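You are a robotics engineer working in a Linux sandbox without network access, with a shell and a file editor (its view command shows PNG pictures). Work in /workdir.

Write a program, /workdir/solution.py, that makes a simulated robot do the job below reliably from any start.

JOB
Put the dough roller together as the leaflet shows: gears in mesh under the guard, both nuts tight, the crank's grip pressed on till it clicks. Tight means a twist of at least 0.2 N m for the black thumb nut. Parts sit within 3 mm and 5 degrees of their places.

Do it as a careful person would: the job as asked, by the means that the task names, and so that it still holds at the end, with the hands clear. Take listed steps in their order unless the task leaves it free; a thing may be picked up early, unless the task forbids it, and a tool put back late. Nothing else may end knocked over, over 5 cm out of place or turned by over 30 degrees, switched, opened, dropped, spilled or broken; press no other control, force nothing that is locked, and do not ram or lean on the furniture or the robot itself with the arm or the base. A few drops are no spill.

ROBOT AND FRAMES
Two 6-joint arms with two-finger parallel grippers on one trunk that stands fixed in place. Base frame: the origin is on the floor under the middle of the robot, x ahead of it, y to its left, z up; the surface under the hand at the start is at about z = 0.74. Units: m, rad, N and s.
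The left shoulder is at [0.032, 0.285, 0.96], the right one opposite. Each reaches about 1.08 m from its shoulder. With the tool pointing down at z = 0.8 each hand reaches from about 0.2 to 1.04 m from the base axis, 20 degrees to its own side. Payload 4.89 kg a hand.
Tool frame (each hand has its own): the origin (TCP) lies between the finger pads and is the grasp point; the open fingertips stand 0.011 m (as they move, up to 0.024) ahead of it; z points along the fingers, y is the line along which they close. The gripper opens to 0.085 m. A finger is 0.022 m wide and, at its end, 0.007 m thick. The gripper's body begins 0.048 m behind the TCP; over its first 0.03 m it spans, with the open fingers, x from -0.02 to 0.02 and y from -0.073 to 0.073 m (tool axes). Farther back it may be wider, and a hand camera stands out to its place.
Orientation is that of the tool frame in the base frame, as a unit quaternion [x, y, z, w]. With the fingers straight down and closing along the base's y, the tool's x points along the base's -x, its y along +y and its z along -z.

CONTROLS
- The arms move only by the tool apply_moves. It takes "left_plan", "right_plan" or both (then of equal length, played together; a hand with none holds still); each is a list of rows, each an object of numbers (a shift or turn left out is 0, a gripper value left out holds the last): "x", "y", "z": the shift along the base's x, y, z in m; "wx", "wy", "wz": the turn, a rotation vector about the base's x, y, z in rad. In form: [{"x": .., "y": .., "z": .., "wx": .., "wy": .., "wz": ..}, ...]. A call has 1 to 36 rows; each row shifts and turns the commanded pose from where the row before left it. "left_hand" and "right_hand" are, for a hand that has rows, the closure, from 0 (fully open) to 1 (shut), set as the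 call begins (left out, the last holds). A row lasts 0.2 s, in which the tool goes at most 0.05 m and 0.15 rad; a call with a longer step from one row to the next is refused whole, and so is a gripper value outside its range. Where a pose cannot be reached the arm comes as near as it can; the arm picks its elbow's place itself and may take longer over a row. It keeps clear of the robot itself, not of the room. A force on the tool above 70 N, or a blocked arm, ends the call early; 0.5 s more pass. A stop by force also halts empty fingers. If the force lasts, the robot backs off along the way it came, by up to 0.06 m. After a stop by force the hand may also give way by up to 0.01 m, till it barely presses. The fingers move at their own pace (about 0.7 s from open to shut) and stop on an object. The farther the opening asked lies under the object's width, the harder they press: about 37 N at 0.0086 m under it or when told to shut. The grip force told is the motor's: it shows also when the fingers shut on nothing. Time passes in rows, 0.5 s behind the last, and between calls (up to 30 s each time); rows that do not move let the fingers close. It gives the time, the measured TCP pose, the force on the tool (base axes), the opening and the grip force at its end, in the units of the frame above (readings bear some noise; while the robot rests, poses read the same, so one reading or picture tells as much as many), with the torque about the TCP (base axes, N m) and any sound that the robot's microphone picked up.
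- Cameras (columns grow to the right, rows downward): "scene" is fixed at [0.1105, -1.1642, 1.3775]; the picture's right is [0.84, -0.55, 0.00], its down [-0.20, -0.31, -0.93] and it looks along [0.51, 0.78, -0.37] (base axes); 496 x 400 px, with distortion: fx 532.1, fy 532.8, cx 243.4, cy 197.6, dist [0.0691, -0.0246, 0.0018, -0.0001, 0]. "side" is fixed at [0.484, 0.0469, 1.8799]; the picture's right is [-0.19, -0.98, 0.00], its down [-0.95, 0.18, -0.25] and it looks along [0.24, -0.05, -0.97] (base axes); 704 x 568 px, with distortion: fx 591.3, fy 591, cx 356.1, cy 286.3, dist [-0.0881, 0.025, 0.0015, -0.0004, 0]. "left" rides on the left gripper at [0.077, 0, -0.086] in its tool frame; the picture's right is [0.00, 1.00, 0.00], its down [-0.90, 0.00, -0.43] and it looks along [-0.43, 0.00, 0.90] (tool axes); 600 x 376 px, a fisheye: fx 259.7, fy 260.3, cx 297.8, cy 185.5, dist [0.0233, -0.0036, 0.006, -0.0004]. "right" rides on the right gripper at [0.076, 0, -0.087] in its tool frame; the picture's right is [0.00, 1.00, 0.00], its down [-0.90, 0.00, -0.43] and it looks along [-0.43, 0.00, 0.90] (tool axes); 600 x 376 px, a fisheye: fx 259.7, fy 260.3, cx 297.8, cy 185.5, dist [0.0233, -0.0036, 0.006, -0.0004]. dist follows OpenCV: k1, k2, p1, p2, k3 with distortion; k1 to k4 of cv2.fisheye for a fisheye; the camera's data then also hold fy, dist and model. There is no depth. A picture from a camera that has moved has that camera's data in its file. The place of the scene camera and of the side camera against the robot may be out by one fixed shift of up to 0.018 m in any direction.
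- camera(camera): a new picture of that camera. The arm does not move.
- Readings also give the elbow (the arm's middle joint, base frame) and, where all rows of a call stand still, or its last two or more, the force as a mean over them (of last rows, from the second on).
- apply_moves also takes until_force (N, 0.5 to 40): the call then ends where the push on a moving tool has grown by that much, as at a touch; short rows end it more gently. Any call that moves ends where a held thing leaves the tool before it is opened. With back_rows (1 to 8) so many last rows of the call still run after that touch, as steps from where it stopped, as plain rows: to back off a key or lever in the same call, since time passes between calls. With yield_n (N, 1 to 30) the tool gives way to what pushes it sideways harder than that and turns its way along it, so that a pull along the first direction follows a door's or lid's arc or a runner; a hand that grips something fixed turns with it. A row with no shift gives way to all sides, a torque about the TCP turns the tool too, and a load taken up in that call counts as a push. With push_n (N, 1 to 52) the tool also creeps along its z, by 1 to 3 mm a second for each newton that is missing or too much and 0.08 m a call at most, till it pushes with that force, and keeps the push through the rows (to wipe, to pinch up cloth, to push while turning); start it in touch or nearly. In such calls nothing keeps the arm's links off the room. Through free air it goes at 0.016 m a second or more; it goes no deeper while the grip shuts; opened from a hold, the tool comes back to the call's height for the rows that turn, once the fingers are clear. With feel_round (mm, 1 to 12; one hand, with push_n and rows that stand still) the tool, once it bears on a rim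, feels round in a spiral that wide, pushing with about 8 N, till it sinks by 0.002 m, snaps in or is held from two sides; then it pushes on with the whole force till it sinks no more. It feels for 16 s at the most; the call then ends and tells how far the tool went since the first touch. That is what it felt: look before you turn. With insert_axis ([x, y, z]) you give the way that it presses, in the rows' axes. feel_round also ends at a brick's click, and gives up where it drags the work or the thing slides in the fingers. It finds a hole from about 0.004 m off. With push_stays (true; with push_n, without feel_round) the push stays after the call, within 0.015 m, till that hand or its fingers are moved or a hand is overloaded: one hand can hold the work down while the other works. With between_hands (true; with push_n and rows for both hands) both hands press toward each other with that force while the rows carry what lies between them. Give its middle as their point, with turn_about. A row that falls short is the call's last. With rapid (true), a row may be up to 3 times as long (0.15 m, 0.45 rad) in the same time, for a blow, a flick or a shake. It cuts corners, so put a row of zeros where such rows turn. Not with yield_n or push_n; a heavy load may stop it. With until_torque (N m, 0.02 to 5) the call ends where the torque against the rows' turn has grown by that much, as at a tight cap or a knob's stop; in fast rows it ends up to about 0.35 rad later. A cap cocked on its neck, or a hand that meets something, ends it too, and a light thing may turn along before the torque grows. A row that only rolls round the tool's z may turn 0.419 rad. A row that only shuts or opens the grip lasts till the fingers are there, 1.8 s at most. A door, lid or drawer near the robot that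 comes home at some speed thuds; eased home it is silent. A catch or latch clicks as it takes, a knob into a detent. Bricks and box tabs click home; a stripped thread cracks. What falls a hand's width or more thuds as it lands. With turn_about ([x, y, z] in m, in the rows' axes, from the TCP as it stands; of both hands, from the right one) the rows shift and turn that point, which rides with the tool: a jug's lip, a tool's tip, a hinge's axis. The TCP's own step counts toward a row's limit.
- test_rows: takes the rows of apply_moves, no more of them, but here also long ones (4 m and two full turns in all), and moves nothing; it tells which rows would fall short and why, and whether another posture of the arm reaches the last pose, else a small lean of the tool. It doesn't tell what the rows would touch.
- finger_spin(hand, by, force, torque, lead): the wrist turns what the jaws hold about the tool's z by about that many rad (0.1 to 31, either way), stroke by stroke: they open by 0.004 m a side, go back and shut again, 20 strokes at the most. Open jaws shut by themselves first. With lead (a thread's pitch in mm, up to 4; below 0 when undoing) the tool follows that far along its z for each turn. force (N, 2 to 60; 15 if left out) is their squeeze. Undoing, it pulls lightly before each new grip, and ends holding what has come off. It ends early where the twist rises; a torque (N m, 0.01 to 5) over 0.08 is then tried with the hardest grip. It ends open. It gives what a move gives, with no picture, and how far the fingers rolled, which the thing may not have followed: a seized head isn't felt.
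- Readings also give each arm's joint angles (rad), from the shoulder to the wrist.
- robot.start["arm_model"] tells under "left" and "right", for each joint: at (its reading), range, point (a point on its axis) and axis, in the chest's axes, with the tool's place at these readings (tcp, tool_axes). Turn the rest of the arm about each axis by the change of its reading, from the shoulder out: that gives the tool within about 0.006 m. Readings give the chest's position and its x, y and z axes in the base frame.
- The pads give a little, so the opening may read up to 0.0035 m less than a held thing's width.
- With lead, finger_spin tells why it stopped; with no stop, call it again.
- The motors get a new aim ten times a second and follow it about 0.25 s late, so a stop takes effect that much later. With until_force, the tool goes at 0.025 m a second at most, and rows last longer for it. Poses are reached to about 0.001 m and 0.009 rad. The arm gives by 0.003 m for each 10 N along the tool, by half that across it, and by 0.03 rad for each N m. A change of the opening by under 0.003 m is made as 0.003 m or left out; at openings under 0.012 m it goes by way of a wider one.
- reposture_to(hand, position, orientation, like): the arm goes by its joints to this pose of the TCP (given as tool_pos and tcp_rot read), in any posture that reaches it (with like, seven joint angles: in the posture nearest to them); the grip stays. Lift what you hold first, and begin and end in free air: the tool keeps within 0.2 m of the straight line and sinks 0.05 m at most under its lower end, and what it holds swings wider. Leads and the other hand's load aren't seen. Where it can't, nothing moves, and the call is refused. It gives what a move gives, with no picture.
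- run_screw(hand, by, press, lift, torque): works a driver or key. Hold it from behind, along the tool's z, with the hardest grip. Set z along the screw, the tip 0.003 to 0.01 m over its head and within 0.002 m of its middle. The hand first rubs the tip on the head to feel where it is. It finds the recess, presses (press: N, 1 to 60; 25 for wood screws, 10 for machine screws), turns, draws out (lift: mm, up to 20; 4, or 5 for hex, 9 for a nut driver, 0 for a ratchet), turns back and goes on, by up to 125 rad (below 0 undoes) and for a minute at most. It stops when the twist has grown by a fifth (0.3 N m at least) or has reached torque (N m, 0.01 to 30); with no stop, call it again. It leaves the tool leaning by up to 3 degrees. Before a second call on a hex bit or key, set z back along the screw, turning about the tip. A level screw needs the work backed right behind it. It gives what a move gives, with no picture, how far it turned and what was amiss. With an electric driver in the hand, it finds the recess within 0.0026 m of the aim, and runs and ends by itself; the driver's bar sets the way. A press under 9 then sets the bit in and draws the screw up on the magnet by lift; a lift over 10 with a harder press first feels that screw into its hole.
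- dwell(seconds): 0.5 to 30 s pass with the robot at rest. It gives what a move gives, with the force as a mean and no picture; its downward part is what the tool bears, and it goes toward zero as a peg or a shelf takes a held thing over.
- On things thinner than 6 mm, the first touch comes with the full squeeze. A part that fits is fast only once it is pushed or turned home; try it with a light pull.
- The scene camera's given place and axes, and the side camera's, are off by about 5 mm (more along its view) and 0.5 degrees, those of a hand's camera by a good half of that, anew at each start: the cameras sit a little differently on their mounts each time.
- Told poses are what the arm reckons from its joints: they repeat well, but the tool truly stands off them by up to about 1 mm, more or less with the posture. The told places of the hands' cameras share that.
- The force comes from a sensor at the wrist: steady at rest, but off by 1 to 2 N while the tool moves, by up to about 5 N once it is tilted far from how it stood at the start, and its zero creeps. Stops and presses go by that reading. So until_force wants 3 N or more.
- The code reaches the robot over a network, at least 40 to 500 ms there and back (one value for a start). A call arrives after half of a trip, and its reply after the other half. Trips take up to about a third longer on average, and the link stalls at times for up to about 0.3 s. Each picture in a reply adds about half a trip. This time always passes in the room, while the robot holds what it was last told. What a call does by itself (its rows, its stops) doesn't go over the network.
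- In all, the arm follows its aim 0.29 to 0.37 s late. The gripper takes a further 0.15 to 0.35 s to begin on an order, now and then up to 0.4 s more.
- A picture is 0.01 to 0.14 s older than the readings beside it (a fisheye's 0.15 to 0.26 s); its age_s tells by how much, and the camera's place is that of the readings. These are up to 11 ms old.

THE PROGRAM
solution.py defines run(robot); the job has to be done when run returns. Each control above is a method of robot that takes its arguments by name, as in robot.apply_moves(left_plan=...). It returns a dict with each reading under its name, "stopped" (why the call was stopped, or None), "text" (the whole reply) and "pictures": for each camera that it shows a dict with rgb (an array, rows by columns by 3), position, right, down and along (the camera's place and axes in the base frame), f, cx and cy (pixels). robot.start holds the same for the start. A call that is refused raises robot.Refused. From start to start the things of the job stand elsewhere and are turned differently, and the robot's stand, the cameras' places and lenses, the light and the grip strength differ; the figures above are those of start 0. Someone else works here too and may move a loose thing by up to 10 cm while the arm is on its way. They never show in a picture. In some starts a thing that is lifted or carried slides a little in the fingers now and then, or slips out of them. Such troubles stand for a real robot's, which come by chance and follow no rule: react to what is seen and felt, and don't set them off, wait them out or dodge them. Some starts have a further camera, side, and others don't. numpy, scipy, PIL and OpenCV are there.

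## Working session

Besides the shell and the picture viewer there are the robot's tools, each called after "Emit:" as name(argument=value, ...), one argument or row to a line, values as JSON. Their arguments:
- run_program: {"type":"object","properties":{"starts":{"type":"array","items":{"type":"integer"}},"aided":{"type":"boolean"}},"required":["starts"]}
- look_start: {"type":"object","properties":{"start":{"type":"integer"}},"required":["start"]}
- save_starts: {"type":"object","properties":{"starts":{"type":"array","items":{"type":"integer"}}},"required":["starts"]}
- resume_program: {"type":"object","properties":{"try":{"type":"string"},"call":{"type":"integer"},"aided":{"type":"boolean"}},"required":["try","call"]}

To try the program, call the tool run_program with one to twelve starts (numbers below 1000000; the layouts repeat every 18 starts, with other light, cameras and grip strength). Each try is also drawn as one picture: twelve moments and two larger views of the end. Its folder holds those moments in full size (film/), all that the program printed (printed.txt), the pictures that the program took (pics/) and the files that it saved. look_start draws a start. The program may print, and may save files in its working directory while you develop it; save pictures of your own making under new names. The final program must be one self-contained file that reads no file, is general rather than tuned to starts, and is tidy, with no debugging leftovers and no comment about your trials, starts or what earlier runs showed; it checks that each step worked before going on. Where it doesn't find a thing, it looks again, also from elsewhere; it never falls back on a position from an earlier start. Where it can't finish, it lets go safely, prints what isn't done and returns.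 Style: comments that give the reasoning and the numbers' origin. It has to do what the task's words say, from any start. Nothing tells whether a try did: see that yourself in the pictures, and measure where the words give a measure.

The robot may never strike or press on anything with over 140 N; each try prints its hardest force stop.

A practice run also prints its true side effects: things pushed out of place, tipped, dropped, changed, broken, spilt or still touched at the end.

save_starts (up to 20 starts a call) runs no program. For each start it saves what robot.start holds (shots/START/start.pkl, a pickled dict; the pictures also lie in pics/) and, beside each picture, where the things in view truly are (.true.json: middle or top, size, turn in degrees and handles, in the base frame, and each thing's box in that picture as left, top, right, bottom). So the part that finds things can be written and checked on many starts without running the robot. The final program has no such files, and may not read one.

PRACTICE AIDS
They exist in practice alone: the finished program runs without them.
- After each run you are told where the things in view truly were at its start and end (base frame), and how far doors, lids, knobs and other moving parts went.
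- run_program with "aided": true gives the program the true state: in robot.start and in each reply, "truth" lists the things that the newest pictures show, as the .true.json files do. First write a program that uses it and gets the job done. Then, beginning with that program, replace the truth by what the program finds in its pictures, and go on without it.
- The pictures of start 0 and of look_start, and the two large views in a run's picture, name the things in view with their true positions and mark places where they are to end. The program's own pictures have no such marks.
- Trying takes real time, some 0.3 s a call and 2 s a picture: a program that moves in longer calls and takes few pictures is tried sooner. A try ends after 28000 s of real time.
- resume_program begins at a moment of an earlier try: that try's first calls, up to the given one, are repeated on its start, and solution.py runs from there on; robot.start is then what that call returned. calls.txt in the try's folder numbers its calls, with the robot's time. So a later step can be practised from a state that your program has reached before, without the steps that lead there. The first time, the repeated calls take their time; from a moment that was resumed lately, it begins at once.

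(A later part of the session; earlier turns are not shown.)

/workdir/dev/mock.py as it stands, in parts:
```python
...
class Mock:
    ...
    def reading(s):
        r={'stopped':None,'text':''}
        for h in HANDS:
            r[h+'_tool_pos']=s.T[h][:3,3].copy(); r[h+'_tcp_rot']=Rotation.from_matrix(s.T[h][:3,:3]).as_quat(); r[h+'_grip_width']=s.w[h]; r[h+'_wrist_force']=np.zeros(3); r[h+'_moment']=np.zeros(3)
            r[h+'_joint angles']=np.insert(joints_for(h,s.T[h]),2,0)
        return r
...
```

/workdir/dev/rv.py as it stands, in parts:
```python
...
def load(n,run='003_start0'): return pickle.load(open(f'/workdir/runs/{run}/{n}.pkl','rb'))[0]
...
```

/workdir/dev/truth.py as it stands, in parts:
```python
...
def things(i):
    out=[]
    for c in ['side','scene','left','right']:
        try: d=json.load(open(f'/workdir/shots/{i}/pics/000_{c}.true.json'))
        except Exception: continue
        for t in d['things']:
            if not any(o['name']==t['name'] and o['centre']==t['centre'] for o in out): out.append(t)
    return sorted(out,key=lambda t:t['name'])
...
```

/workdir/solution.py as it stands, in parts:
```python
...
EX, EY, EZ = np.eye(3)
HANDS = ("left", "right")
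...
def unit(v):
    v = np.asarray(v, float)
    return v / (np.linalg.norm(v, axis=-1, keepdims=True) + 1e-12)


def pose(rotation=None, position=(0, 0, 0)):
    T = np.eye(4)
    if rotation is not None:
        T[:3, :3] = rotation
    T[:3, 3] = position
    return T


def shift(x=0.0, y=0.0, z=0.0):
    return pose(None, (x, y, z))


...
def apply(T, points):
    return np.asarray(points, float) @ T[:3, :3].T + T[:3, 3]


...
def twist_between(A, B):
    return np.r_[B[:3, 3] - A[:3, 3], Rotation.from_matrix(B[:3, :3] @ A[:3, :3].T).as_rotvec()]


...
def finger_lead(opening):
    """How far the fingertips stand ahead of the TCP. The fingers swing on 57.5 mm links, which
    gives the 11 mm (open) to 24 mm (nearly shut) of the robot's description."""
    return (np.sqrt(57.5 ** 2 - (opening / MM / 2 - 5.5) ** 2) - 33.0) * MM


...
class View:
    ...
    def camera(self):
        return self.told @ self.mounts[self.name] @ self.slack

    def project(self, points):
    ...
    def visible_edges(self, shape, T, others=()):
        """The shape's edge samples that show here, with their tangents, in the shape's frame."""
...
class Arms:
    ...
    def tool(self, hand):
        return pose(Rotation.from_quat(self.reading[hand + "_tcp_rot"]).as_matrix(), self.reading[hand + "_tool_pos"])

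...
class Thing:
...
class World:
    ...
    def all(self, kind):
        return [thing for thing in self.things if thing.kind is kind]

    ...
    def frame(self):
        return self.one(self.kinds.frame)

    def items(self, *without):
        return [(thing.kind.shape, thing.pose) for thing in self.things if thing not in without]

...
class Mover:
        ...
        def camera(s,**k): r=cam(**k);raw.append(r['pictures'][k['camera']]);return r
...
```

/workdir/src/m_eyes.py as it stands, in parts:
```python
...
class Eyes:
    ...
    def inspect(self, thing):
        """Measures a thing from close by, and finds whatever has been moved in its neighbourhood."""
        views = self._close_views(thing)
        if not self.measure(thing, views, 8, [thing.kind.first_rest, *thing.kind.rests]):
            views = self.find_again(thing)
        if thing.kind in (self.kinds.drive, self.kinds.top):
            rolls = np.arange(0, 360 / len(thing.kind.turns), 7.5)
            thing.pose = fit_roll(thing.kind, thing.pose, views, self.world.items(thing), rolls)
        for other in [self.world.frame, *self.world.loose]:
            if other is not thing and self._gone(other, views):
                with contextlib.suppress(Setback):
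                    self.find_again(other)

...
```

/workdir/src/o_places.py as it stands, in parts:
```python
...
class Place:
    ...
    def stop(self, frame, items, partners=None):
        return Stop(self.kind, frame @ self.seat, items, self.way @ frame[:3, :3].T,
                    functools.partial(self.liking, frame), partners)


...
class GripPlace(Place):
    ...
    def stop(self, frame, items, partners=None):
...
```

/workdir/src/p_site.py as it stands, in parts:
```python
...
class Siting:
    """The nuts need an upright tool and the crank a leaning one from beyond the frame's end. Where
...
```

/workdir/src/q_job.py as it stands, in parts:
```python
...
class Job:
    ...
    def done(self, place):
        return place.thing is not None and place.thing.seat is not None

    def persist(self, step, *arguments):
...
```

```bash
cd /workdir && cat src/q_job.py dev/core.py dev/mock.py dev/dry.py dev/plan.py dev/truth.py
```

```text
# ---------------------------------------------------------------------------------------------
# The job
# ---------------------------------------------------------------------------------------------

class Job:
    ATTEMPTS = 6
    # The push (N) at which a loose fit counts as blocked or as seated.
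    SEATING_FORCE = 8.0

    def __init__(self, robot):
        self.arms, self.world = Arms(robot), World()
        self.kinds, self.mover = self.world.kinds, Mover(self.arms, self.world)
        self.eyes = Eyes(self.arms, self.world, self.mover)
        self.handler = Handler(self.arms, self.world, self.mover, self.eyes)
        self.places = leaflet_places(self.kinds)

    def place_of(self, kind):
        return next(place for place in self.places if place.kind is kind)

    def done(self, place):
        return place.thing is not None and place.thing.seat is not None

    def persist(self, step, *arguments):
        for attempt in range(self.ATTEMPTS):
            try:
                return step(*arguments)
            except Setback as setback:
                print("Setback:", str(setback)[:120])
                self.handler.empty_hands()
                if attempt == self.ATTEMPTS - 1:
                    raise

    def prepare(self):
        for hand in HANDS:
            rise = max(0, Eyes.SURVEY_HEIGHT - self.arms.aim[hand][2, 3])
            self.arms.slide(hand, moved(self.arms.aim[hand], rise * EZ), 0.04)
        self.eyes.take_stock(self.eyes.get_bearings())

    def work(self):
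        self.prepare()
        self.persist(Siting(self.handler, self.places).arrange)
        for place in self.places:
            self.persist(self.fill, place)

    def start_of(self, thing, place):
        """The stop at which a part is taken. One that is stuck on its way in comes out the same way."""
        frame, items = self.world.frame.pose, self.world.items(thing)
        off = apply(inverse(frame), thing.middle) - apply(place.seat, thing.kind.shape.middle)
        if np.linalg.norm(np.cross(off, unit(place.way[-1]))) < 0.008 and abs(off @ unit(place.way[-1])) < np.linalg.norm(place.way[-1]):
            return Stop(thing.kind, thing.pose, items, (place.way - off) @ frame[:3, :3].T)
        return Stop(thing.kind, thing.pose, items)

    def fill(self, place):
        """Brings a part to its place, setting it down and taking it anew on the way if need be."""
        world = self.world
        if place.thing is None:
            goal = place.stop(world.frame.pose, world.items())
            place.thing = min((thing for thing in world.loose if thing.kind is place.kind),
                              key=lambda thing: plan_carries(self.start_of(thing, place), [goal])[0])
        thing = place.thing
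        for _ in range(5):
            self.eyes.inspect(thing)
            start, goal = self.start_of(thing, place), place.stop(world.frame.pose, world.items(thing))
            carry = self.handler.plan(thing, start, [goal])
            if carry is None:
                raise Setback(f"no hand can bring the {thing.kind.name} to its place")
            _, stop, h, j = carry
            self.handler.take(thing, start, h, j)
            if stop is goal:
                return self.fit_in(place, HANDS[h], *goal.choice(h, j))
            self.handler.set_down(HANDS[h], stop)
        raise Setback(f"the {thing.kind.name} does not come to lie as it should")

    def fit_in(self, place, hand, target, play):
        """Lines the held part up by sight, puts it home, lets go, and looks whether it sits."""
        # The variant of the seat, under the part's symmetry, that the plan chose.
        variant = inverse(self.world.frame.pose @ place.seat) @ target

        def tool_for(off):
            return self.world.frame.pose @ moved(place.seat, off) @ variant @ inverse(self.mover.loads[hand][1])

        self.mover.go(hand, tool_for(place.way[0]))
        try:
            self.line_up(place, hand, tool_for, place.way[0])
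            self.handler.guarded(hand, tool_for(place.way[1]))
            self.enter(place, hand, tool_for)
        except Setback:
            if self.handler.holds(hand):
                for off in place.way[::-1]:
                    self.arms.slide(hand, tool_for(off), 0.005)
            raise
        self.handler.release(hand, play)
        self.check(place, hand)

    def line_up(self, place, hand, tool_for, off):
        for _ in range(3):
            view = self.arms.look(hand)
            place.thing.pose = view.tool @ self.mover.loads[hand][1]
            self.eyes.locate_frame(view)
            self.eyes.locate_held(hand, view)
            if place.kind is self.kinds.grip:
                crank = self.place_of(self.kinds.crank).thing
                self.eyes.locate_fitted(crank, [view], (0.5, 0.3, 0.3, 3, 1, 1))
                place.seat = crank.seat @ GRIP_ON_CRANK
            corners = apply(self.mover.loads[hand][1], place.kind.shape.corners)
            miss = np.abs(apply(tool_for(off), corners) - apply(view.tool, corners)).max()
            stopped = miss > 0.25 * MM and self.arms.settle(hand, tool_for(off), corners[:, 2].max())
            if stopped:
                raise Setback(stopped)
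            if miss < 2 * MM:
                return

    def enter(self, place, hand, tool_for):
        """Feels the part in from the last point of its way. Where it is blocked, it tries beside."""
        out = unit(place.way[-1])
        u = np.roll(np.abs(out), 1)
        v = np.cross(out, u)
        nut, grip = place.kind is self.kinds.nut, place.kind is self.kinds.grip
        for count, aside in enumerate(0.9 * MM * np.array([0 * u, 0 * u, u, -u, v, -v, u + v, -u - v, u - v, v - u])):
            if count < 2:
                self.line_up(place, hand, tool_for, place.way[-1])
            else:
                self.arms.settle(hand, tool_for(place.way[-1] + aside))
            self.arms.slide(hand, tool_for(aside - 2 * MM * out), 1.5 * MM, until_force=self.SEATING_FORCE)
            if not self.handler.holds(hand):
                raise Setback(f"the {place.kind.name} has slipped")
            short = (self.arms.tool(hand) - tool_for(aside))[:3, 3] @ self.world.frame.pose[:3, :3] @ out
            if nut:
                return self.screw(place, hand, short)
            if grip and short < np.linalg.norm(place.way[-1]) - 0.01:
                return self.press(place, hand, tool_for)
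            if short < 1.8 * MM:
                return
            self.arms.slide(hand, tool_for(place.way[-1] + aside), 0.004)
        raise Setback(f"the {place.kind.name} does not go in")

    def screw(self, place, hand, short):
        for _ in range(6):
            stopped = self.arms.call("finger_spin", [hand], hand=hand, by=31, lead=1.0, torque=0.35)
            if "twist" in self.arms.reading["text"] and stopped:
                return

    def press(self, place, hand, tool_for):
        world, other = self.world, OTHER[hand]
        hold = place.steadying(world.frame.pose, world.items(place.thing), hand, self.arms.joints(hand))
        cost, h, j = hold.cheapest()
        if not np.isfinite(cost):
            raise Setback("the other hand cannot hold the assembly")
        (T, play), plate = hold.choice(h, j), place.plate.thing
        self.handler.grab(other, plate, inverse(plate.pose) @ T @ plate.kind.grasps[j], plate.kind.widths[j], play, alone=False)
        try:
            heard = len(self.arms.sounds)
            self.arms.slide(hand, tool_for(0.015 * EX), 1.2 * MM, until_force=40)
        finally:
            self.handler.withdraw(other, plate.kind.widths[j] + 2 * play)

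    def check(self, place, hand):
        """Looks whether the part sits at its place: first from where the hand is, then from elsewhere."""
        thing, views = place.thing, [self.arms.look(hand)]
        thing.seat = inverse(self.world.frame.pose) @ thing.pose
        self.eyes.locate_frame(views[0])
        quality = self.eyes.locate_fitted(thing, views, (1, 1, 2, 3, 1.5, 1.5))
        distance, angle = gap_between(thing.kind.nearest_turn(thing.seat, place.seat), place.seat)
        if quality < Eyes.DOUBTFUL * thing.kind.clarity or distance > 2.5 * MM or angle > 8:
            thing.seat = None
            raise Setback(f"the {thing.kind.name} does not sit at its place")


def run(robot):
    job = Job(robot)
    try:
        job.work()
    except Setback as setback:
        print("Stopped:", setback)
import glob,pickle,json
for _f in sorted(x.split('/')[-1][:-3] for x in glob.glob('/workdir/src/*.py')): exec(compile(open(f'/workdir/src/{_f}.py').read(),_f,'exec'))
def tool_of(r,h): return pose(Rotation.from_quat(r[h+'_tcp_rot']).as_matrix(),r[h+'_tool_pos'])
S0=pickle.load(open('/workdir/shots/0/start.pkl','rb'))
NOM={h:inverse(tool_of(S0,h))@View(h,S0['pictures'][h],{}).told for h in HANDS}
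def loadv(fn,mounts):
    p,r=pickle.load(open(fn,'rb')); tag=fn.split('/')[-1][:-4]
    h='right' if tag[:2] in('gd','bd') or tag in('t_top','t_c','pl_top') else 'left'
    v=View(h,p,mounts,None,.085); v.tool=v.told@inverse(NOM[h]); v.tag=tag; return v
def overlay(v,items,target=None,span=None,N=600,others=(),gamma=.75,up=None):
    eye=v.camera[:3,3]
    if target is None: target=apply(items[0][1],items[0][0].middle)
    if span is None: span=items[0][0].radius*2.3
    d=unit(target-eye)
    if up is None: up=EZ if d[2]>-.95 else EX
    r=unit(np.cross(d,up)); dn=np.cross(d,r); g=(np.arange(N)-N/2+.5)*span/N
    uv=v.project(target+g[None,:,None]*r+g[:,None,None]*dn).astype(np.float32)
    im=cv2.remap(v.rgb,uv[...,0],uv[...,1],cv2.INTER_CUBIC); im=np.ascontiguousarray((255*(im/255.)**gamma).astype(np.uint8)[...,::-1])
    for k,(sh,T) in enumerate(items):
        P,_=v.visible_edges(sh,T,[o for o in list(items)+list(others) if o[1] is not T]); Y=apply(T,P)-eye
        s=np.linalg.norm(target-eye)/np.maximum(Y@d,1e-3); q=np.c_[(Y@r)*s,(Y@dn)*s]*N/span+N/2-.5
        for x in q[(np.abs(q)<2*N).all(1)]: cv2.circle(im,tuple(int(a) for a in x*16),17,[(0,255,0),(255,0,255),(0,0,255),(255,255,0)][k%4],-1,cv2.LINE_AA,4)
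    cv2.putText(im,getattr(v,'tag',''),(5,18),0,.6,(0,255,255),2); return im
def sheet(ims,cols,fn='m.png'):
    ims=list(ims)
    while len(ims)%cols: ims.append(np.zeros_like(ims[0]))
    cv2.imwrite('/workdir/dev/'+fn,np.vstack([np.hstack(ims[i:i+cols]) for i in range(0,len(ims),cols)]))

np.set_printoptions(precision=2,suppress=True,linewidth=170)
def truth_pose(K,t):
    n=t['name'];c=np.array(t['centre']);Z=lambda a:shift(c[0],c[1],.74)@turn(EZ,t['yaw']+a)
    if 'frame' in n:return K.frame,Z(0)@K.frame.first_rest
    if 'bronze' in n:return K.bronze,Z(0)@K.bronze.first_rest
    if 'keeper' in n:return K.keeper,Z(0)@K.keeper.first_rest
    if 'thumb' in n:return K.nut,Z(0)@K.nut.first_rest
    if 'dough' in n:return K.table,Z(0)@K.table.first_rest
    if 'top plate' in n:return K.plate,Z(0)@K.plate.first_rest
    if 'roller crank' in n:return K.crank,Z(180)@K.crank.first_rest
    if 'guard' in n:return K.guard,Z(0)@K.guard.rests[0 if t['tilt']<45 else 1]
    if 'walnut' in n:return K.grip,Z(0)@K.grip.first_rest
    if 'long' in n:return K.drive,Z(-156)@K.drive.first_rest
    if 'short' in n:return K.top,Z(-159)@K.top.first_rest
    if 'board' in n and t['size'][0]>.2:return K.board,Z(0)@K.board.first_rest
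    return None,None
exec(open('/workdir/dev/core.py').read())
import sys; sys.path.insert(0,'/workdir/dev')
from truth import things as truth_things
class Mock:
    class Refused(Exception): pass
    def __init__(s,n):
        s.start=pickle.load(open(f'/workdir/shots/{n}/start.pkl','rb')); s.T={h:tool_of(s.start,h) for h in HANDS}; s.w={h:.085 for h in HANDS}
        s.rows=0; s.calls=0; s.pics=0; s.start['truth']=truth_things(n)
    def reading(s):
        r={'stopped':None,'text':''}
        for h in HANDS:
            r[h+'_tool_pos']=s.T[h][:3,3].copy(); r[h+'_tcp_rot']=Rotation.from_matrix(s.T[h][:3,:3]).as_quat(); r[h+'_grip_width']=s.w[h]; r[h+'_wrist_force']=np.zeros(3); r[h+'_moment']=np.zeros(3)
            r[h+'_joint angles']=np.insert(joints_for(h,s.T[h]),2,0)
        return r
    def apply_moves(s,**k):
        s.calls+=1
        for h in HANDS:
            if h+'_hand' in k: s.w[h]=.085*(1-k[h+'_hand'])
            for row in k.get(h+'_plan',[]):
                t=np.array([row[a] for a in('x','y','z','wx','wy','wz')])
                assert np.linalg.norm(t[:3])<=.05 and np.linalg.norm(t[3:])<=.15,t
                s.T[h]=twisted(s.T[h],t)
                assert np.isfinite(joints_for(h,s.T[h])).all()
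        s.rows+=max(len(k.get(h+'_plan',[])) for h in HANDS)
        return s.reading()
    def camera(s,camera):
        s.pics+=1;p=dict(s.start['pictures'][camera]); C=s.T[camera]@CAMERA_ON_TOOL
        p.update(position=C[:3,3],right=C[:3,0],down=C[:3,1],along=C[:3,2]); return {'pictures':{camera:p}}
src=open('/workdir/dev/plan.py').read();exec(src[:src.index("if __name__")])
import traceback
Eyes.measure=lambda *a,**k:True
Eyes._gone=lambda *a:False
Eyes.locate_frame=lambda *a:None
Eyes.locate_held=lambda *a:None
Eyes.locate_fitted=lambda *a:1.
Job.screw=lambda s,p,h,*a:s.arms.slide(h,s.arms.aim[h]@shift(z=-.002))
fit_roll=lambda k,T,*a:T
_grab=Handler.grab;LOG=[]
def grab(s,hand,thing,grasp,width,play,alone=True):
    s.arms.robot.stopw=width;_grab(s,hand,thing,grasp,width,play,alone)
    t=s.arms.tool(hand);LOG.append(f'{thing.kind.name.split()[-1][:3]}:{hand[0]}{np.degrees(np.arccos(-t[2,2]*.99999)):.0f}'+'n'*(play<.005))
Handler.grab=grab
_am=Mock.apply_moves
def am(s,**k):
    for h in HANDS:
        if k.get(h+'_hand')==1: k[h+'_hand']=1-s.stopw/.085
    return _am(s,**k)
Mock.apply_moves=am
_rel=Handler.release
def rel(s,hand,play):
    LOG[-1]+=f'>{np.degrees(np.arccos(-s.arms.tool(hand)[2,2]*.99999)):.0f}'+'n'*(play<.005);_rel(s,hand,play)
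Handler.release=rel
Job.prepare=lambda s:None
Job.ATTEMPTS=1
_chk=Job.check
def chk(s,place,hand):
    th=place.thing;th.pose=th.kind.nearest_turn(s.world.frame.pose@place.seat,th.pose);_chk(s,place,hand)
Job.check=chk
if __name__=='__main__':
  for s in map(int,sys.argv[1:]):
    t0=time.time();r,J=mockjob(s);LOG.clear()
    try: J.work()
    except Setback as e: LOG.append('FAIL '+str(e)+' '+' '.join(f.name for f in traceback.extract_tb(e.__traceback__)[3:]))
    print(s,r.calls,r.pics,f'{r.rows/5:.0f}s cpu{time.time()-t0:.0f}',*LOG)
exec(open('/workdir/dev/mock.py').read())
import time,sys
LEAF={0:(1.08,.23,-4),1:(.93,.23,-5),2:(1.06,.33,-2),3:(.465,-.244,177),4:(1.11,.52,2),5:(.84,.33,0),6:(1.,.4,-1),7:(.88,.425,0),8:(.792,.446,-3),13:(1.12,.19,1)}
def mockjob(s):
    r=Mock(s);J=Job(r);W=J.world;K=J.kinds;W.unseen=[]
    for t in r.start['truth']:
        k,T=truth_pose(K,t)
        if k is K.grip: T=shift(*T[:3,3])@turn(EZ,171)@pose(T[:3,:3]); T=moved(T,np.r_[t['centre'][:2]-apply(T,k.shape.middle)[:2],0])
        if k and k is not K.board: W.things.append(Thing(k,T))
    d,t,p=(W.all(k)[0].pose for k in(K.drive,K.top,K.plate));F=W.frame.pose
    W.things.append(Thing(K.rack,pose(d[:3,:3],(*(d[:2,3]+t[:2,3])/2,.74))))
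    b=max((p@S@shift(.045) for S in K.plate.turns),key=lambda T:np.linalg.norm(T[:2,3]-F[:2,3]));W.things.append(Thing(K.board,pose(b[:3,:3],(*b[:2,3],.74))))
    x,y,a=LEAF.get(s,(F[0,3]+.3,F[1,3]+.27,0));W.things.append(Thing(K.leaflet,shift(x,y,.74)@turn(EZ,a)@K.leaflet.first_rest))
    W.mark_bounds()
    for h in HANDS: J.arms.slide(h,moved(J.arms.aim[h],(0,0,max(0,1.12-J.arms.aim[h][2,3]))),.04)
    return r,J
def yaw(T): return round(np.degrees(np.arctan2(T[1,0],T[0,0])))
def topview(W,extra=()):
    im=np.full((500,700,3),255,np.uint8);P=lambda p:np.c_[350-p[:,1]*450,560-p[:,0]*450].astype(np.int32)
    for sh,T,c in [(t.kind.shape,t.pose,(0,0,0)) for t in W.things]+list(extra):
        for so in sh.solids: cv2.polylines(im,[cv2.convexHull(P(apply(T,so.corners)))],True,c)
    return im
if __name__=='__main__':
  ims=[]
  for s in map(int,sys.argv[1:]):
    t0=time.time();r,J=mockjob(s);W=J.world;S=Siting(J.handler,J.places);F=W.frame.pose
    starts=[Stop(t.kind,t.pose,W.items(t)) for t in W.loose];c0=S._work_cost(F,starts)
    try: site=S.choose()
    except Setback as e: print(s,e);site=None
    if site is None: print(s,F[:2,3],yaw(F),'stay',c0,round(time.time()-t0,1));ims.append(topview(W));continue
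    c,path,hit=S._route(site)
    print(s,F[:2,3],yaw(F),round(c0,1),'->',site[:2,3],yaw(site),round(S._work_cost(site,starts),1),'lift',round(path[1][2,3]-.74,3),[t.kind.name for t in hit],round(time.time()-t0,1))
    ims.append(topview(W,[(W.frame.kind.shape,site,(0,0,255))]))
  sheet([cv2.resize(i,(490,350),interpolation=cv2.INTER_AREA) for i in ims],3)
import json,glob,numpy as np
def things(i):
    out=[]
    for c in ['side','scene','left','right']:
        try: d=json.load(open(f'/workdir/shots/{i}/pics/000_{c}.true.json'))
        except Exception: continue
        for t in d['things']:
            if not any(o['name']==t['name'] and o['centre']==t['centre'] for o in out): out.append(t)
    return sorted(out,key=lambda t:t['name'])
if __name__=='__main__':
    T=[things(i) for i in range(18)]
    names=sorted({t['name'] for x in T for t in x})
    for n in names:
        print(n,{tuple(t['size']) for x in T for t in x if t['name']==n},{k for x in T for t in x if t['name']==n for k in t}-{'name','centre','size','yaw','tilt','foot_top_z','box'})
        print('   ',' | '.join(f"{i}:"+';'.join(f"{t['centre'][0]:.2f},{t['centre'][1]:.2f},{t['yaw']:.0f}"+(f",t{t['tilt']}" if t['tilt'] else '') for t in x if t['name']==n) for i,x in enumerate(T)))
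    print([[t['foot_top_z'] for t in x if 'frame' in t['name']] for x in T])
```

View /workdir/start0/pics/000_side.png

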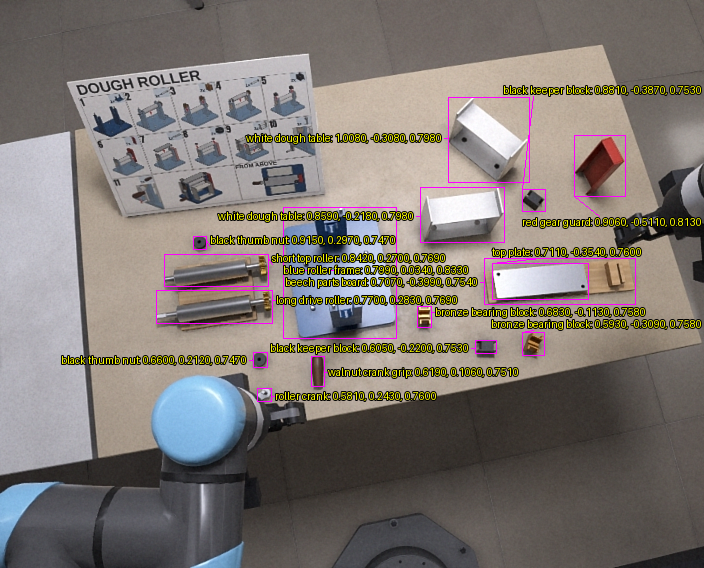

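```bash
cd /workdir && ls; ls runs; ls runs/008_start3 runs/008_start3/pics | head -30; cat runs/008_start3/calls.txt | head -5; cat dev/exp2.py; python3 -c "
import sys; sys.path.insert(0,'dev')
import truth
for t in truth.things(0): print(t)
"
```

```text
dev
pics
runs
shots
solution.py
src
start0
002_start0
003_start0
004_start0
005_start0
005_start1
005_start2
005_start3
005_start4
005_start5
005_start6
005_start7
005_start8
006_start5
007_start13
007_start3
007_start5
007_start7
008_start13
008_start3
008_start5
008_start7
runs/008_start3:
calls.txt
film
film.png
log.pkl
pics
printed.txt
solution.py

runs/008_start3/pics:
000_left.json
000_left.png
000_right.json
000_right.png
000_scene.json
000_scene.png
000_side.json
000_side.png
006_left.json
006_left.png
009_left.json
009_left.png
011_left.json
011_left.png
015_left.json
015_left.png
017_left.json
017_left.png
020_left.json
020_left.png
1 2.2 s apply_moves
2 3.9 s apply_moves
3 8.8 s apply_moves
4 10.9 s apply_moves
5 11.1 s camera
import pickle,time
def run(robot):
    t0=time.process_time();arms=Arms(robot);W=World();mv=Mover(arms,W);K=W.kinds;views=[];raw=[]
    cam=robot.camera
    class R:
        Refused=robot.Refused
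        def __getattr__(s,n): return getattr(robot,n)
        def camera(s,**k): r=cam(**k);raw.append(r['pictures'][k['camera']]);return r
    arms.robot=R()
    for h in HANDS: arms.slide(h,moved(arms.aim[h],(0,0,max(0,1.12-arms.aim[h][2,3]))),.04)
    for h in HANDS:
        for x,y,lean,roll in[(.42,.42,0,0),(.62,.46,0,-70),(.78,.38,15,-130),(.78,.1,15,140),(.62,.12,0,60),(.42,.1,0,0)]:
            T=MIRROR[h]@shift(x,-y,1.12)@turn(EY,-lean)@turn(EZ,-roll)@DOWN@MIRROR[h]
            mv.go(h,T);views.append(arms.look(h))
    O=Overhead(views,W.floor,*W.AREA)
    for k,n in[(K.frame,2),(K.leaflet,8)]: W.things+=W.search(k,O,[k.first_rest],n)[:1]
    W.unseen=[]
    for h in HANDS[::-1]:
        own=[]
        for i in range(6): own.append(mv.look_at(W.frame.middle,.33,(40,60,80),(h,),own,[W.frame]))
        views+=own
    pickle.dump(([(v.name,p,v.tool,v.opening) for v,p in zip(views,raw)],None,[t.pose for t in W.things]),open('log.pkl','wb'))
    print(round(time.process_time()-t0),[round(t.quality,2) for t in W.things])
{'name': 'beech parts board', 'centre': [0.707, -0.399, 0.754], 'size': [0.3, 0.066, 0.028], 'yaw': -95.0, 'tilt': 0, 'foot_top_z': [0.74, 0.768], 'box': [484, 258, 635, 304]}
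{'name': 'black keeper block', 'centre': [0.605, -0.22, 0.753], 'size': [0.021, 0.035, 0.026], 'yaw': 166.0, 'tilt': 0, 'foot_top_z': [0.74, 0.765], 'box': [475, 340, 496, 353]}
{'name': 'black keeper block', 'centre': [0.881, -0.387, 0.753], 'size': [0.021, 0.035, 0.026], 'yaw': -50.0, 'tilt': 0, 'foot_top_z': [0.74, 0.765], 'box': [522, 189, 545, 211]}
{'name': 'black thumb nut', 'centre': [0.915, 0.297, 0.747], 'size': [0.026, 0.026, 0.015], 'yaw': -135.0, 'tilt': 0, 'foot_top_z': [0.74, 0.755], 'box': [193, 236, 206, 249]}
{'name': 'black thumb nut', 'centre': [0.66, 0.212, 0.747], 'size': [0.026, 0.026, 0.015], 'yaw': -103.0, 'tilt': 0, 'foot_top_z': [0.74, 0.755], 'box': [253, 352, 267, 367]}
{'name': 'blue roller frame', 'centre': [0.799, 0.034, 0.833], 'size': [0.228, 0.19, 0.187], 'yaw': -1.0, 'tilt': 0, 'foot_top_z': [0.74, 0.927], 'box': [283, 207, 396, 338]}
{'name': 'bronze bearing block', 'centre': [0.593, -0.309, 0.758], 'size': [0.021, 0.035, 0.036], 'yaw': -124.0, 'tilt': 0, 'foot_top_z': [0.74, 0.776], 'box': [522, 332, 544, 355]}
{'name': 'bronze bearing block', 'centre': [0.683, -0.113, 0.758], 'size': [0.021, 0.035, 0.036], 'yaw': -99.0, 'tilt': 0, 'foot_top_z': [0.74, 0.776], 'box': [417, 306, 431, 327]}
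{'name': 'long drive roller', 'centre': [0.77, 0.283, 0.769], 'size': [0.041, 0.041, 0.224], 'yaw': 64.0, 'tilt': 90, 'foot_top_z': [0.749, 0.79], 'box': [156, 290, 272, 323]}
{'name': 'red gear guard', 'centre': [0.906, -0.511, 0.813], 'size': [0.022, 0.055, 0.147], 'yaw': -80.0, 'tilt': 0, 'foot_top_z': [0.74, 0.887], 'box': [574, 135, 625, 196]}
{'name': 'roller crank', 'centre': [0.581, 0.243, 0.76], 'size': [0.089, 0.024, 0.04], 'yaw': 114.0, 'tilt': 0, 'foot_top_z': [0.74, 0.78], 'box': [257, 388, 271, 401]}
{'name': 'short top roller', 'centre': [0.842, 0.27, 0.769], 'size': [0.04, 0.04, 0.201], 'yaw': 67.0, 'tilt': 90, 'foot_top_z': [0.749, 0.789], 'box': [164, 254, 268, 286]}
{'name': 'top plate', 'centre': [0.711, -0.354, 0.76], 'size': [0.184, 0.056, 0.008], 'yaw': -95.0, 'tilt': 0, 'foot_top_z': [0.756, 0.764], 'box': [492, 263, 588, 299]}
{'name': 'walnut crank grip', 'centre': [0.619, 0.106, 0.751], 'size': [0.023, 0.023, 0.056], 'yaw': 172.0, 'tilt': 86, 'foot_top_z': [0.738, 0.765], 'box': [311, 356, 324, 386]}
{'name': 'white dough table', 'centre': [0.859, -0.218, 0.798], 'size': [0.138, 0.052, 0.117], 'yaw': -93.0, 'tilt': 0, 'foot_top_z': [0.74, 0.857], 'box': [420, 187, 504, 242]}
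{'name': 'white dough table', 'centre': [1.008, -0.308, 0.798], 'size': [0.138, 0.052, 0.117], 'yaw': 37.0, 'tilt': 0, 'foot_top_z': [0.74, 0.857], 'box': [448, 97, 529, 182]}
```

```bash
cd /workdir && cat > dev/debug.py <<'EOF'


# ---- development harness ----
import pickle, time, os, traceback
np.set_printoptions(precision=2, suppress=True, linewidth=200)
_LOG = open('log.txt', 'w'); _N = [0]; _J = []
def L(*a):
    print(f'[{_N[0]}]', *a, file=_LOG); _LOG.flush()
def _tw(A, B, axes=np.eye(3)):
    t = twist_between(A, B); return f'{t[:3] @ axes * 1e3} {np.degrees(t[3:] @ axes)}'
def _overlay(v, items, target=None, span=None, N=420, others=(), gamma=.75):
    eye = v.camera[:3, 3]
    if target is None: target = apply(items[0][1], items[0][0].middle)
    if span is None: span = max(items[0][0].radius * 2.3, .07)
    d = unit(target - eye); up = -v.camera[:3, 1]
    r = unit(np.cross(d, up)); dn = np.cross(d, r); g = (np.arange(N) - N / 2 + .5) * span / N
    uv = v.project(target + g[None, :, None] * r + g[:, None, None] * dn).astype(np.float32)
    im = cv2.remap(v.rgb, uv[..., 0], uv[..., 1], cv2.INTER_CUBIC); im = np.ascontiguousarray((255 * (im / 255.) ** gamma).astype(np.uint8)[..., ::-1])
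    for k, (sh, T) in enumerate(items):
        P, _ = v.visible_edges(sh, T, [o for o in list(items) + list(others) if o[1] is not T]); Y = apply(T, P) - eye
        s = np.linalg.norm(target - eye) / np.maximum(Y @ d, 1e-3); q = np.c_[(Y @ r) * s, (Y @ dn) * s] * N / span + N / 2 - .5
        for x in q[(np.abs(q) < 2 * N).all(1)]: cv2.circle(im, tuple(int(a) for a in x * 16), 15, [(0, 255, 0), (255, 0, 255)][min(k, 1)], -1, cv2.LINE_AA, 4)
    return im
def _shot(tag, v, thing):
    W = _J[0].world
    im = _overlay(v, [(thing.kind.shape, thing.pose), (W.frame.kind.shape, W.frame.pose)][:1 + (thing is not W.frame)], others=W.items(thing, W.frame))
    cv2.putText(im, f'{v.n} {tag}', (5, 18), 0, .6, (0, 255, 255), 2); cv2.imwrite(f'o_{v.n:03d}_{tag}.jpg', im)
class _Proxy:
    def __init__(s, robot): s.r = robot; s.Refused = robot.Refused; s.start = robot.start
    def __getattr__(s, name):
        f = getattr(s.r, name)
        def g(**k):
            try: r = f(**k)
            except s.Refused as e:
                L('REFUSED', name, e); raise
            _N[0] += 1
            if name != 'camera':
                hs = [h for h in HANDS if h + '_plan' in k or k.get('hand') == h]
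                opts = {a: b for a, b in k.items() if not a.endswith('_plan')}
                if opts or r['stopped'] or r.get('heard'):
                    L('   .', name[:5], len(k.get(hs[0] + '_plan', ())), opts, f"t={r['clock']}", *[f"F{np.array(r[h + '_wrist_force'])} M{np.array(r[h + '_moment'])} w{r[h + '_grip_width']*1e3:.1f}" for h in hs], (r['stopped'] or '')[:160], r.get('heard') or '')
                if name != 'apply_moves' or 'push_n' in k: L('   TEXT', r['text'][:700].replace('\n', ' | '))
            return r
        return g
def _wrap(cls, name):
    def deco(w):
        f = getattr(cls, name); setattr(cls, name, lambda *a, **k: w(f, *a, **k))
    return deco
_Q = [0, 0]; _judge = judge
def judge(*a):
    _Q[:] = _judge(*a); return tuple(_Q)
_refine = refine
def refine(*a, **k):
    T, q = _refine(*a, **k); _Q[0] = q; return T, q
@_wrap(Arms, 'look')
def _(f, s, hand):
    v = f(s, hand); v.n = _N[0]
    pickle.dump((hand, v.tool, v.opening, _state()), open(f'v_{v.n:03d}.pkl', 'wb'))
    return v
@_wrap(Arms, 'settle')
def _(f, s, hand, goal, *a, **k):
    n = _N[0]; r = f(s, hand, goal, *a, **k); L('  settle', _N[0] - n, _tw(goal, s.tool(hand))); return r
@_wrap(Eyes, 'measure')
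def _(f, s, thing, views, off, *a):
    T = thing.pose; r = f(s, thing, views, off, *a); L('  measure', thing.kind.name, [v.n for v in views], r, f'q{_Q[0]/thing.kind.clarity:.2f}', _tw(T, thing.pose)); _shot('m', views[-1], thing); return r
@_wrap(Eyes, 'locate_frame')
def _(f, s, view, *a):
    T = s.world.frame.pose
    try: return f(s, view, *a)
    finally: L('  frame', f'q{_Q[0]/s.world.frame.kind.clarity:.2f}', _tw(T, s.world.frame.pose, T[:3, :3]))
@_wrap(Eyes, 'locate_held')
def _(f, s, hand, view, *a):
    thing, T = s.mover.loads[hand]
    try: return f(s, hand, view, *a)
    finally:
        m = shift(*thing.kind.shape.middle); L('  held', f'q{_Q[0]/thing.kind.clarity:.2f}', _tw(T @ m, s.mover.loads[hand][1] @ m)); _shot('h', view, thing)
@_wrap(Eyes, 'locate_fitted')
def _(f, s, thing, views, *a, **k):
    T = thing.pose; q = f(s, thing, views, *a, **k); L('  fitted', thing.kind.name, f'q{q/thing.kind.clarity:.2f}', _tw(T, thing.pose, s.world.frame.pose[:3, :3]), 'seat', thing.seat[:3, 3] * 1e3); _shot('f', views[-1], thing); return q
@_wrap(Eyes, 'find_again')
def _(f, s, thing):
    L('FIND AGAIN', thing.kind.name); T = thing.pose; r = f(s, thing); L('  found', _tw(T, thing.pose)); return r
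@_wrap(Eyes, 'take_stock')
def _(f, s, *a):
    f(s, *a)
    for t in s.world.things: L('STOCK', t.kind.name, t.middle * 1e3, f'q{t.quality/t.kind.clarity:.2f}')
@_wrap(Handler, 'grab')
def _(f, s, hand, thing, grasp, width, play, *a, **k):
    t = thing.pose @ grasp; L(' grab', hand, thing.kind.name, f'lean{np.degrees(np.arccos(-t[2, 2] * .99999)):.0f} w{width*1e3:.1f} play{play*1e3:.0f}', apply(grasp, EZ * finger_lead(width)) * 1e3); return f(s, hand, thing, grasp, width, play, *a, **k)
@_wrap(Handler, 'set_down')
def _(f, s, hand, stop):
    L(' set_down', hand, stop.pose[:3, 3] * 1e3); return f(s, hand, stop)
@_wrap(Siting, 'choose')
def _(f, s):
    t = time.process_time(); site = f(s); L('SITE', 'stay' if site is None else _tw(s.world.frame.pose, site), f'cpu{time.process_time()-t:.0f}'); return site
@_wrap(Job, 'persist')
def _(f, s, step, *a):
    def logged(*a):
        pickle.dump(_state(), open(f's_{_N[0]:03d}.pkl', 'wb'))
        L('STEP', step.__name__, getattr(a[0], 'name', '') if a else '', f"t={s.arms.reading['clock']} cpu{time.process_time():.0f}")
        try: return step(*a)
        except Setback as e:
            L('SETBACK', str(e)[:200], '<', ' '.join(x.name for x in traceback.extract_tb(e.__traceback__) if x.name not in ('_', '<lambda>', 'logged')), '>'); _S.append(str(e)[:50]); raise
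    return f(s, logged, *a)
_S = []
def _state():
    J = _J[0]; W = J.world; ix = W.things.index
    return dict(things=[(t.kind.name, t.pose, t.seat, t.fallen) for t in W.things], mounts=dict(J.arms.mounts), told=J.arms.told_mounts, bounds=W.bounds, aim=dict(J.arms.aim),
                places=[(ix(p.thing) if p.thing in W.things else None, p.seat) for p in J.places], loads={h: l and (ix(l[0]), l[1]) for h, l in J.mover.loads.items()}, grasps=dict(J.handler.grasps))
def _restore(J, st):
    W = J.world; K = {k.name: k for k in vars(J.kinds).values() if isinstance(k, Kind)}; W.unseen = []; W.things = []
    for n, T, seat, fallen in st['things']:
        t = Thing(K[n], T); t.seat, t.fallen = seat, fallen; W.things.append(t)
    J.arms.mounts.update(st['mounts']); J.arms.told_mounts = st['told']; W.bounds = st['bounds']; J.arms.aim.update(st['aim']); J.handler.grasps.update(st['grasps'])
    for p, (i, seat) in zip(J.places, st['places']): p.thing, p.seat = None if i is None else W.things[i], seat
    for h, l in st['loads'].items(): J.mover.loads[h] = l and (W.things[l[0]], l[1])
@_wrap(Job, '__init__')
def _(f, s, robot):
    f(s, robot); _J[:] = [s]
    if RESUME:
        _restore(s, pickle.load(open(RESUME, 'rb'))); _N[0] = int(RESUME.split('_')[-1][:-4]); s.prepare = lambda: None
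        if s.world.fitted: Siting.arrange = lambda s: None
_run = run
def run(robot):
    try: _run(_Proxy(robot))
    except Exception:
        L(traceback.format_exc()); print(traceback.format_exc()[-600:])
    J = _J[0]; L('END', f"t={J.arms.reading['clock']} cpu{time.process_time():.0f}", J.arms.sounds); pickle.dump(_state(), open(f's_{_N[0]:03d}.pkl', 'wb'))
    print('calls', _N[0], 'setbacks', _S)
RESUME = None
EOF
cat > dev/build.sh <<'EOF'
#!/bin/sh
# build.sh            final program;  build.sh -d [state.pkl] [more files]   with the harness
cd /workdir
if [ "$1" = "-d" ]; then shift; cat src/*.py dev/debug.py > solution.py
  case "$1" in *.pkl) echo "RESUME = '$(realpath $1)'" >> solution.py; shift;; esac
  for f in "$@"; do cat $f >> solution.py; done
else cat src/*.py "$@" > solution.py; fi
python3 -m py_compile solution.py && rm -rf __pycache__
EOF
python3 - <<'EOF'
import re
p='/workdir/src/q_job.py';s=open(p).read()
s=s.replace('''                print("Setback:", str(setback)[:120])\n''','').replace("except Setback as setback:\n                self.handler","except Setback:\n                self.handler")
s=s.replace('''        for place in self.places:
            self.persist(self.fill, place)''','''        for place in self.places:
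            if not self.done(place):
                self.persist(self.fill, place)''')
s=s.replace("ATTEMPTS = 6","ATTEMPTS = 2")
open(p,'w').write(s)
EOF
dev/build.sh -d; python3 dev/dry.py 1 2 4 7 8
```

```text
1 224 85 612s cpu12 rol:l8>8 blo:l0>0 blo:r30>30 rol:l8>8 kee:l0>0 kee:l15>15 gua:r0>0 pla:r0>0 nut:l0>0 nut:l0>0 tab:r0>0 tab:r0>0 cra:l30>60 gri:l11 pla:r0>15
2 243 89 657s cpu11 rol:l8>8 blo:l0>0 blo:r15>15 rol:l8>8 kee:r0>0 kee:r15>15 gua:r15>15 pla:r0>0 nut:l0>0 nut:l0>0 tab:r0>0 tab:l30>30 tab:l0>0 cra:r30>60 gri:r11 pla:l0>15
4 256 93 678s cpu10 rol:l8>8 blo:l0>0 blo:l0>0 rol:l8>8 kee:l0>0 kee:l15>15n gua:l0>0 pla:l0>0 nut:l0>0 nut:l0>0 tab:l0>0 tab:r15>15 tab:l0>0 cra:l0>0 cra:r30>60 gri:r11 pla:l0>21
7 229 85 635s cpu13 rol:l8>8 blo:l0>0 blo:l0>0 rol:l8>8 kee:l0>0 kee:l15>15 gua:l0>0 pla:l0>0 nut:r0>0 nut:r0>0 tab:r0>0 tab:r0>0 cra:r30>60 gri:r4 pla:l0>30
8 242 89 664s cpu15 rol:l8>8 blo:l0>0 blo:r0>0 rol:l8>8 kee:r0>0 kee:l15>15 gua:l0>0 pla:l0>0 nut:l0>0 nut:l15>15 nut:l0>0 tab:l0>0 tab:l0>0 cra:l45>45 gri:r11 pla:l15>15
```

Emit:
run_program(
  starts=[1,7],
)

```text
start 1: the program ran to its end; ended at 491 s after 170 calls; force stops 0; side effects: none; picture: runs/009_start1/film.png
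truly, at the start (base frame, m): blue roller frame middle [0.667, 0.027, 0.833], turned 2.0 degrees; long drive roller middle [0.666, 0.283, 0.769], turned 57.0 degrees; short top roller middle [0.735, 0.261, 0.769], turned 60.0 degrees; top plate middle [0.651, -0.32, 0.76], turned -89.0 degrees; red gear guard middle [0.446, -0.421, 0.813], turned -140.0 degrees; bronze bearing block middle [0.783, -0.167, 0.758], turned 173.0 degrees; black keeper block middle [0.448, -0.117, 0.753], turned 26.0 degrees; white dough table middle [0.881, -0.167, 0.798], turned 38.0 degrees; bronze bearing block middle [0.536, -0.177, 0.758], turned 126.0 degrees; black keeper block middle [0.441, -0.221, 0.753], turned 39.0 degrees; white dough table middle [0.901, -0.451, 0.798], turned -95.0 degrees; roller crank middle [0.566, 0.401, 0.76], turned -79.0 degrees; black thumb nut middle [0.509, 0.289, 0.747], turned 2.0 degrees; black thumb nut middle [0.594, 0.309, 0.747], turned 175.0 degrees; walnut crank grip middle [0.518, 0.217, 0.751], turned 108.0 degrees; beech parts board middle [0.652, -0.365, 0.754], turned -89.0 degrees
truly, at the end (base frame, m): blue roller frame middle [0.667, 0.027, 0.833], turned 2.0 degrees; long drive roller middle [0.648, 0.026, 0.838], turned 92.0 degrees; short top roller middle [0.734, 0.261, 0.769], turned 5.0 degrees; top plate middle [0.651, -0.32, 0.76], turned -89.0 degrees; red gear guard middle [0.446, -0.421, 0.813], turned -140.0 degrees; bronze bearing block middle [0.569, 0.023, 0.863], turned -177.0 degrees; black keeper block middle [0.448, -0.117, 0.753], turned 26.0 degrees; white dough table middle [0.881, -0.167, 0.798], turned 38.0 degrees; bronze bearing block middle [0.733, 0.03, 0.863], turned -178.0 degrees; black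 keeper block middle [0.441, -0.221, 0.753], turned 39.0 degrees; white dough table middle [0.901, -0.451, 0.798], turned -95.0 degrees; roller crank middle [0.566, 0.401, 0.76], turned -79.0 degrees; black thumb nut middle [0.509, 0.289, 0.747], turned 2.0 degrees; black thumb nut middle [0.594, 0.309, 0.747], turned 175.0 degrees; walnut crank grip middle [0.52, 0.218, 0.751], turned 40.0 degrees; beech parts board middle [0.7, 0.275, 0.748], turned -98.0 degrees
Stopped: the top roller is not where it was
calls 170 setbacks ['the top roller is not where it was', 'the top roller is not where it was']

start 7: the program ran to its end; ended at 737 s after 289 calls; force stops 0; side effects: dr plate is still touched; picture: runs/009_start7/film.png
truly, at the start (base frame, m): blue roller frame middle [0.613, 0.129, 0.833], turned 26.0 degrees; long drive roller middle [0.614, 0.44, 0.769], turned 63.0 degrees; short top roller middle [0.685, 0.424, 0.769], turned 65.0 degrees; top plate middle [0.527, -0.185, 0.76], turned -94.0 degrees; red gear guard middle [0.384, -0.102, 0.813], turned 165.0 degrees; bronze bearing block middle [0.39, -0.212, 0.758], turned -89.0 degrees; black keeper block middle [0.643, -0.147, 0.753], turned 171.0 degrees; white dough table middle [0.815, -0.18, 0.798], turned -82.0 degrees; bronze bearing block middle [0.385, 0.117, 0.758], turned -12.0 degrees; black keeper block middle [0.411, 0.055, 0.753], turned -132.0 degrees; white dough table middle [0.701, -0.366, 0.798], turned 24.0 degrees; roller crank middle [0.515, 0.345, 0.76], turned -170.0 degrees; black thumb nut middle [0.369, 0.219, 0.747], turned 170.0 degrees; black thumb nut middle [0.423, 0.266, 0.747], turned 66.0 degrees; walnut crank grip middle [0.393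, 0.36, 0.751], turned -50.0 degrees; beech parts board middle [0.524, -0.23, 0.754], turned -94.0 degrees
truly, at the end (base frame, m): blue roller frame middle [0.613, 0.129, 0.833], turned 26.0 degrees; long drive roller middle [0.596, 0.121, 0.838], turned -64.0 degrees; short top roller middle [0.607, 0.126, 0.874], turned 116.0 degrees; top plate middle [0.598, 0.122, 0.961], turned 26.0 degrees; red gear guard middle [0.694, 0.169, 0.828], turned 26.0 degrees; bronze bearing block middle [0.672, 0.158, 0.863], turned 26.0 degrees; black keeper block middle [0.672, 0.158, 0.894], turned -154.0 degrees; white dough table middle [0.815, -0.18, 0.798], turned -82.0 degrees; bronze bearing block middle [0.525, 0.086, 0.863], turned 26.0 degrees; black keeper block middle [0.525, 0.086, 0.894], turned 26.0 degrees; white dough table middle [0.701, -0.366, 0.798], turned 24.0 degrees; roller crank middle [0.515, 0.345, 0.76], turned -170.0 degrees; black thumb nut middle [0.369, 0.219, 0.747], turned 170.0 degrees; black thumb nut middle [0.423, 0.266, 0.747], turned 66.0 degrees; walnut crank grip middle [0.393, 0.36, 0.751], turned -50.0 degrees; beech parts board middle [0.65, 0.435, 0.748], turned -93.0 degrees
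Stopped: the top plate cannot be set down
calls 289 setbacks ['the frame is not where it was']
```

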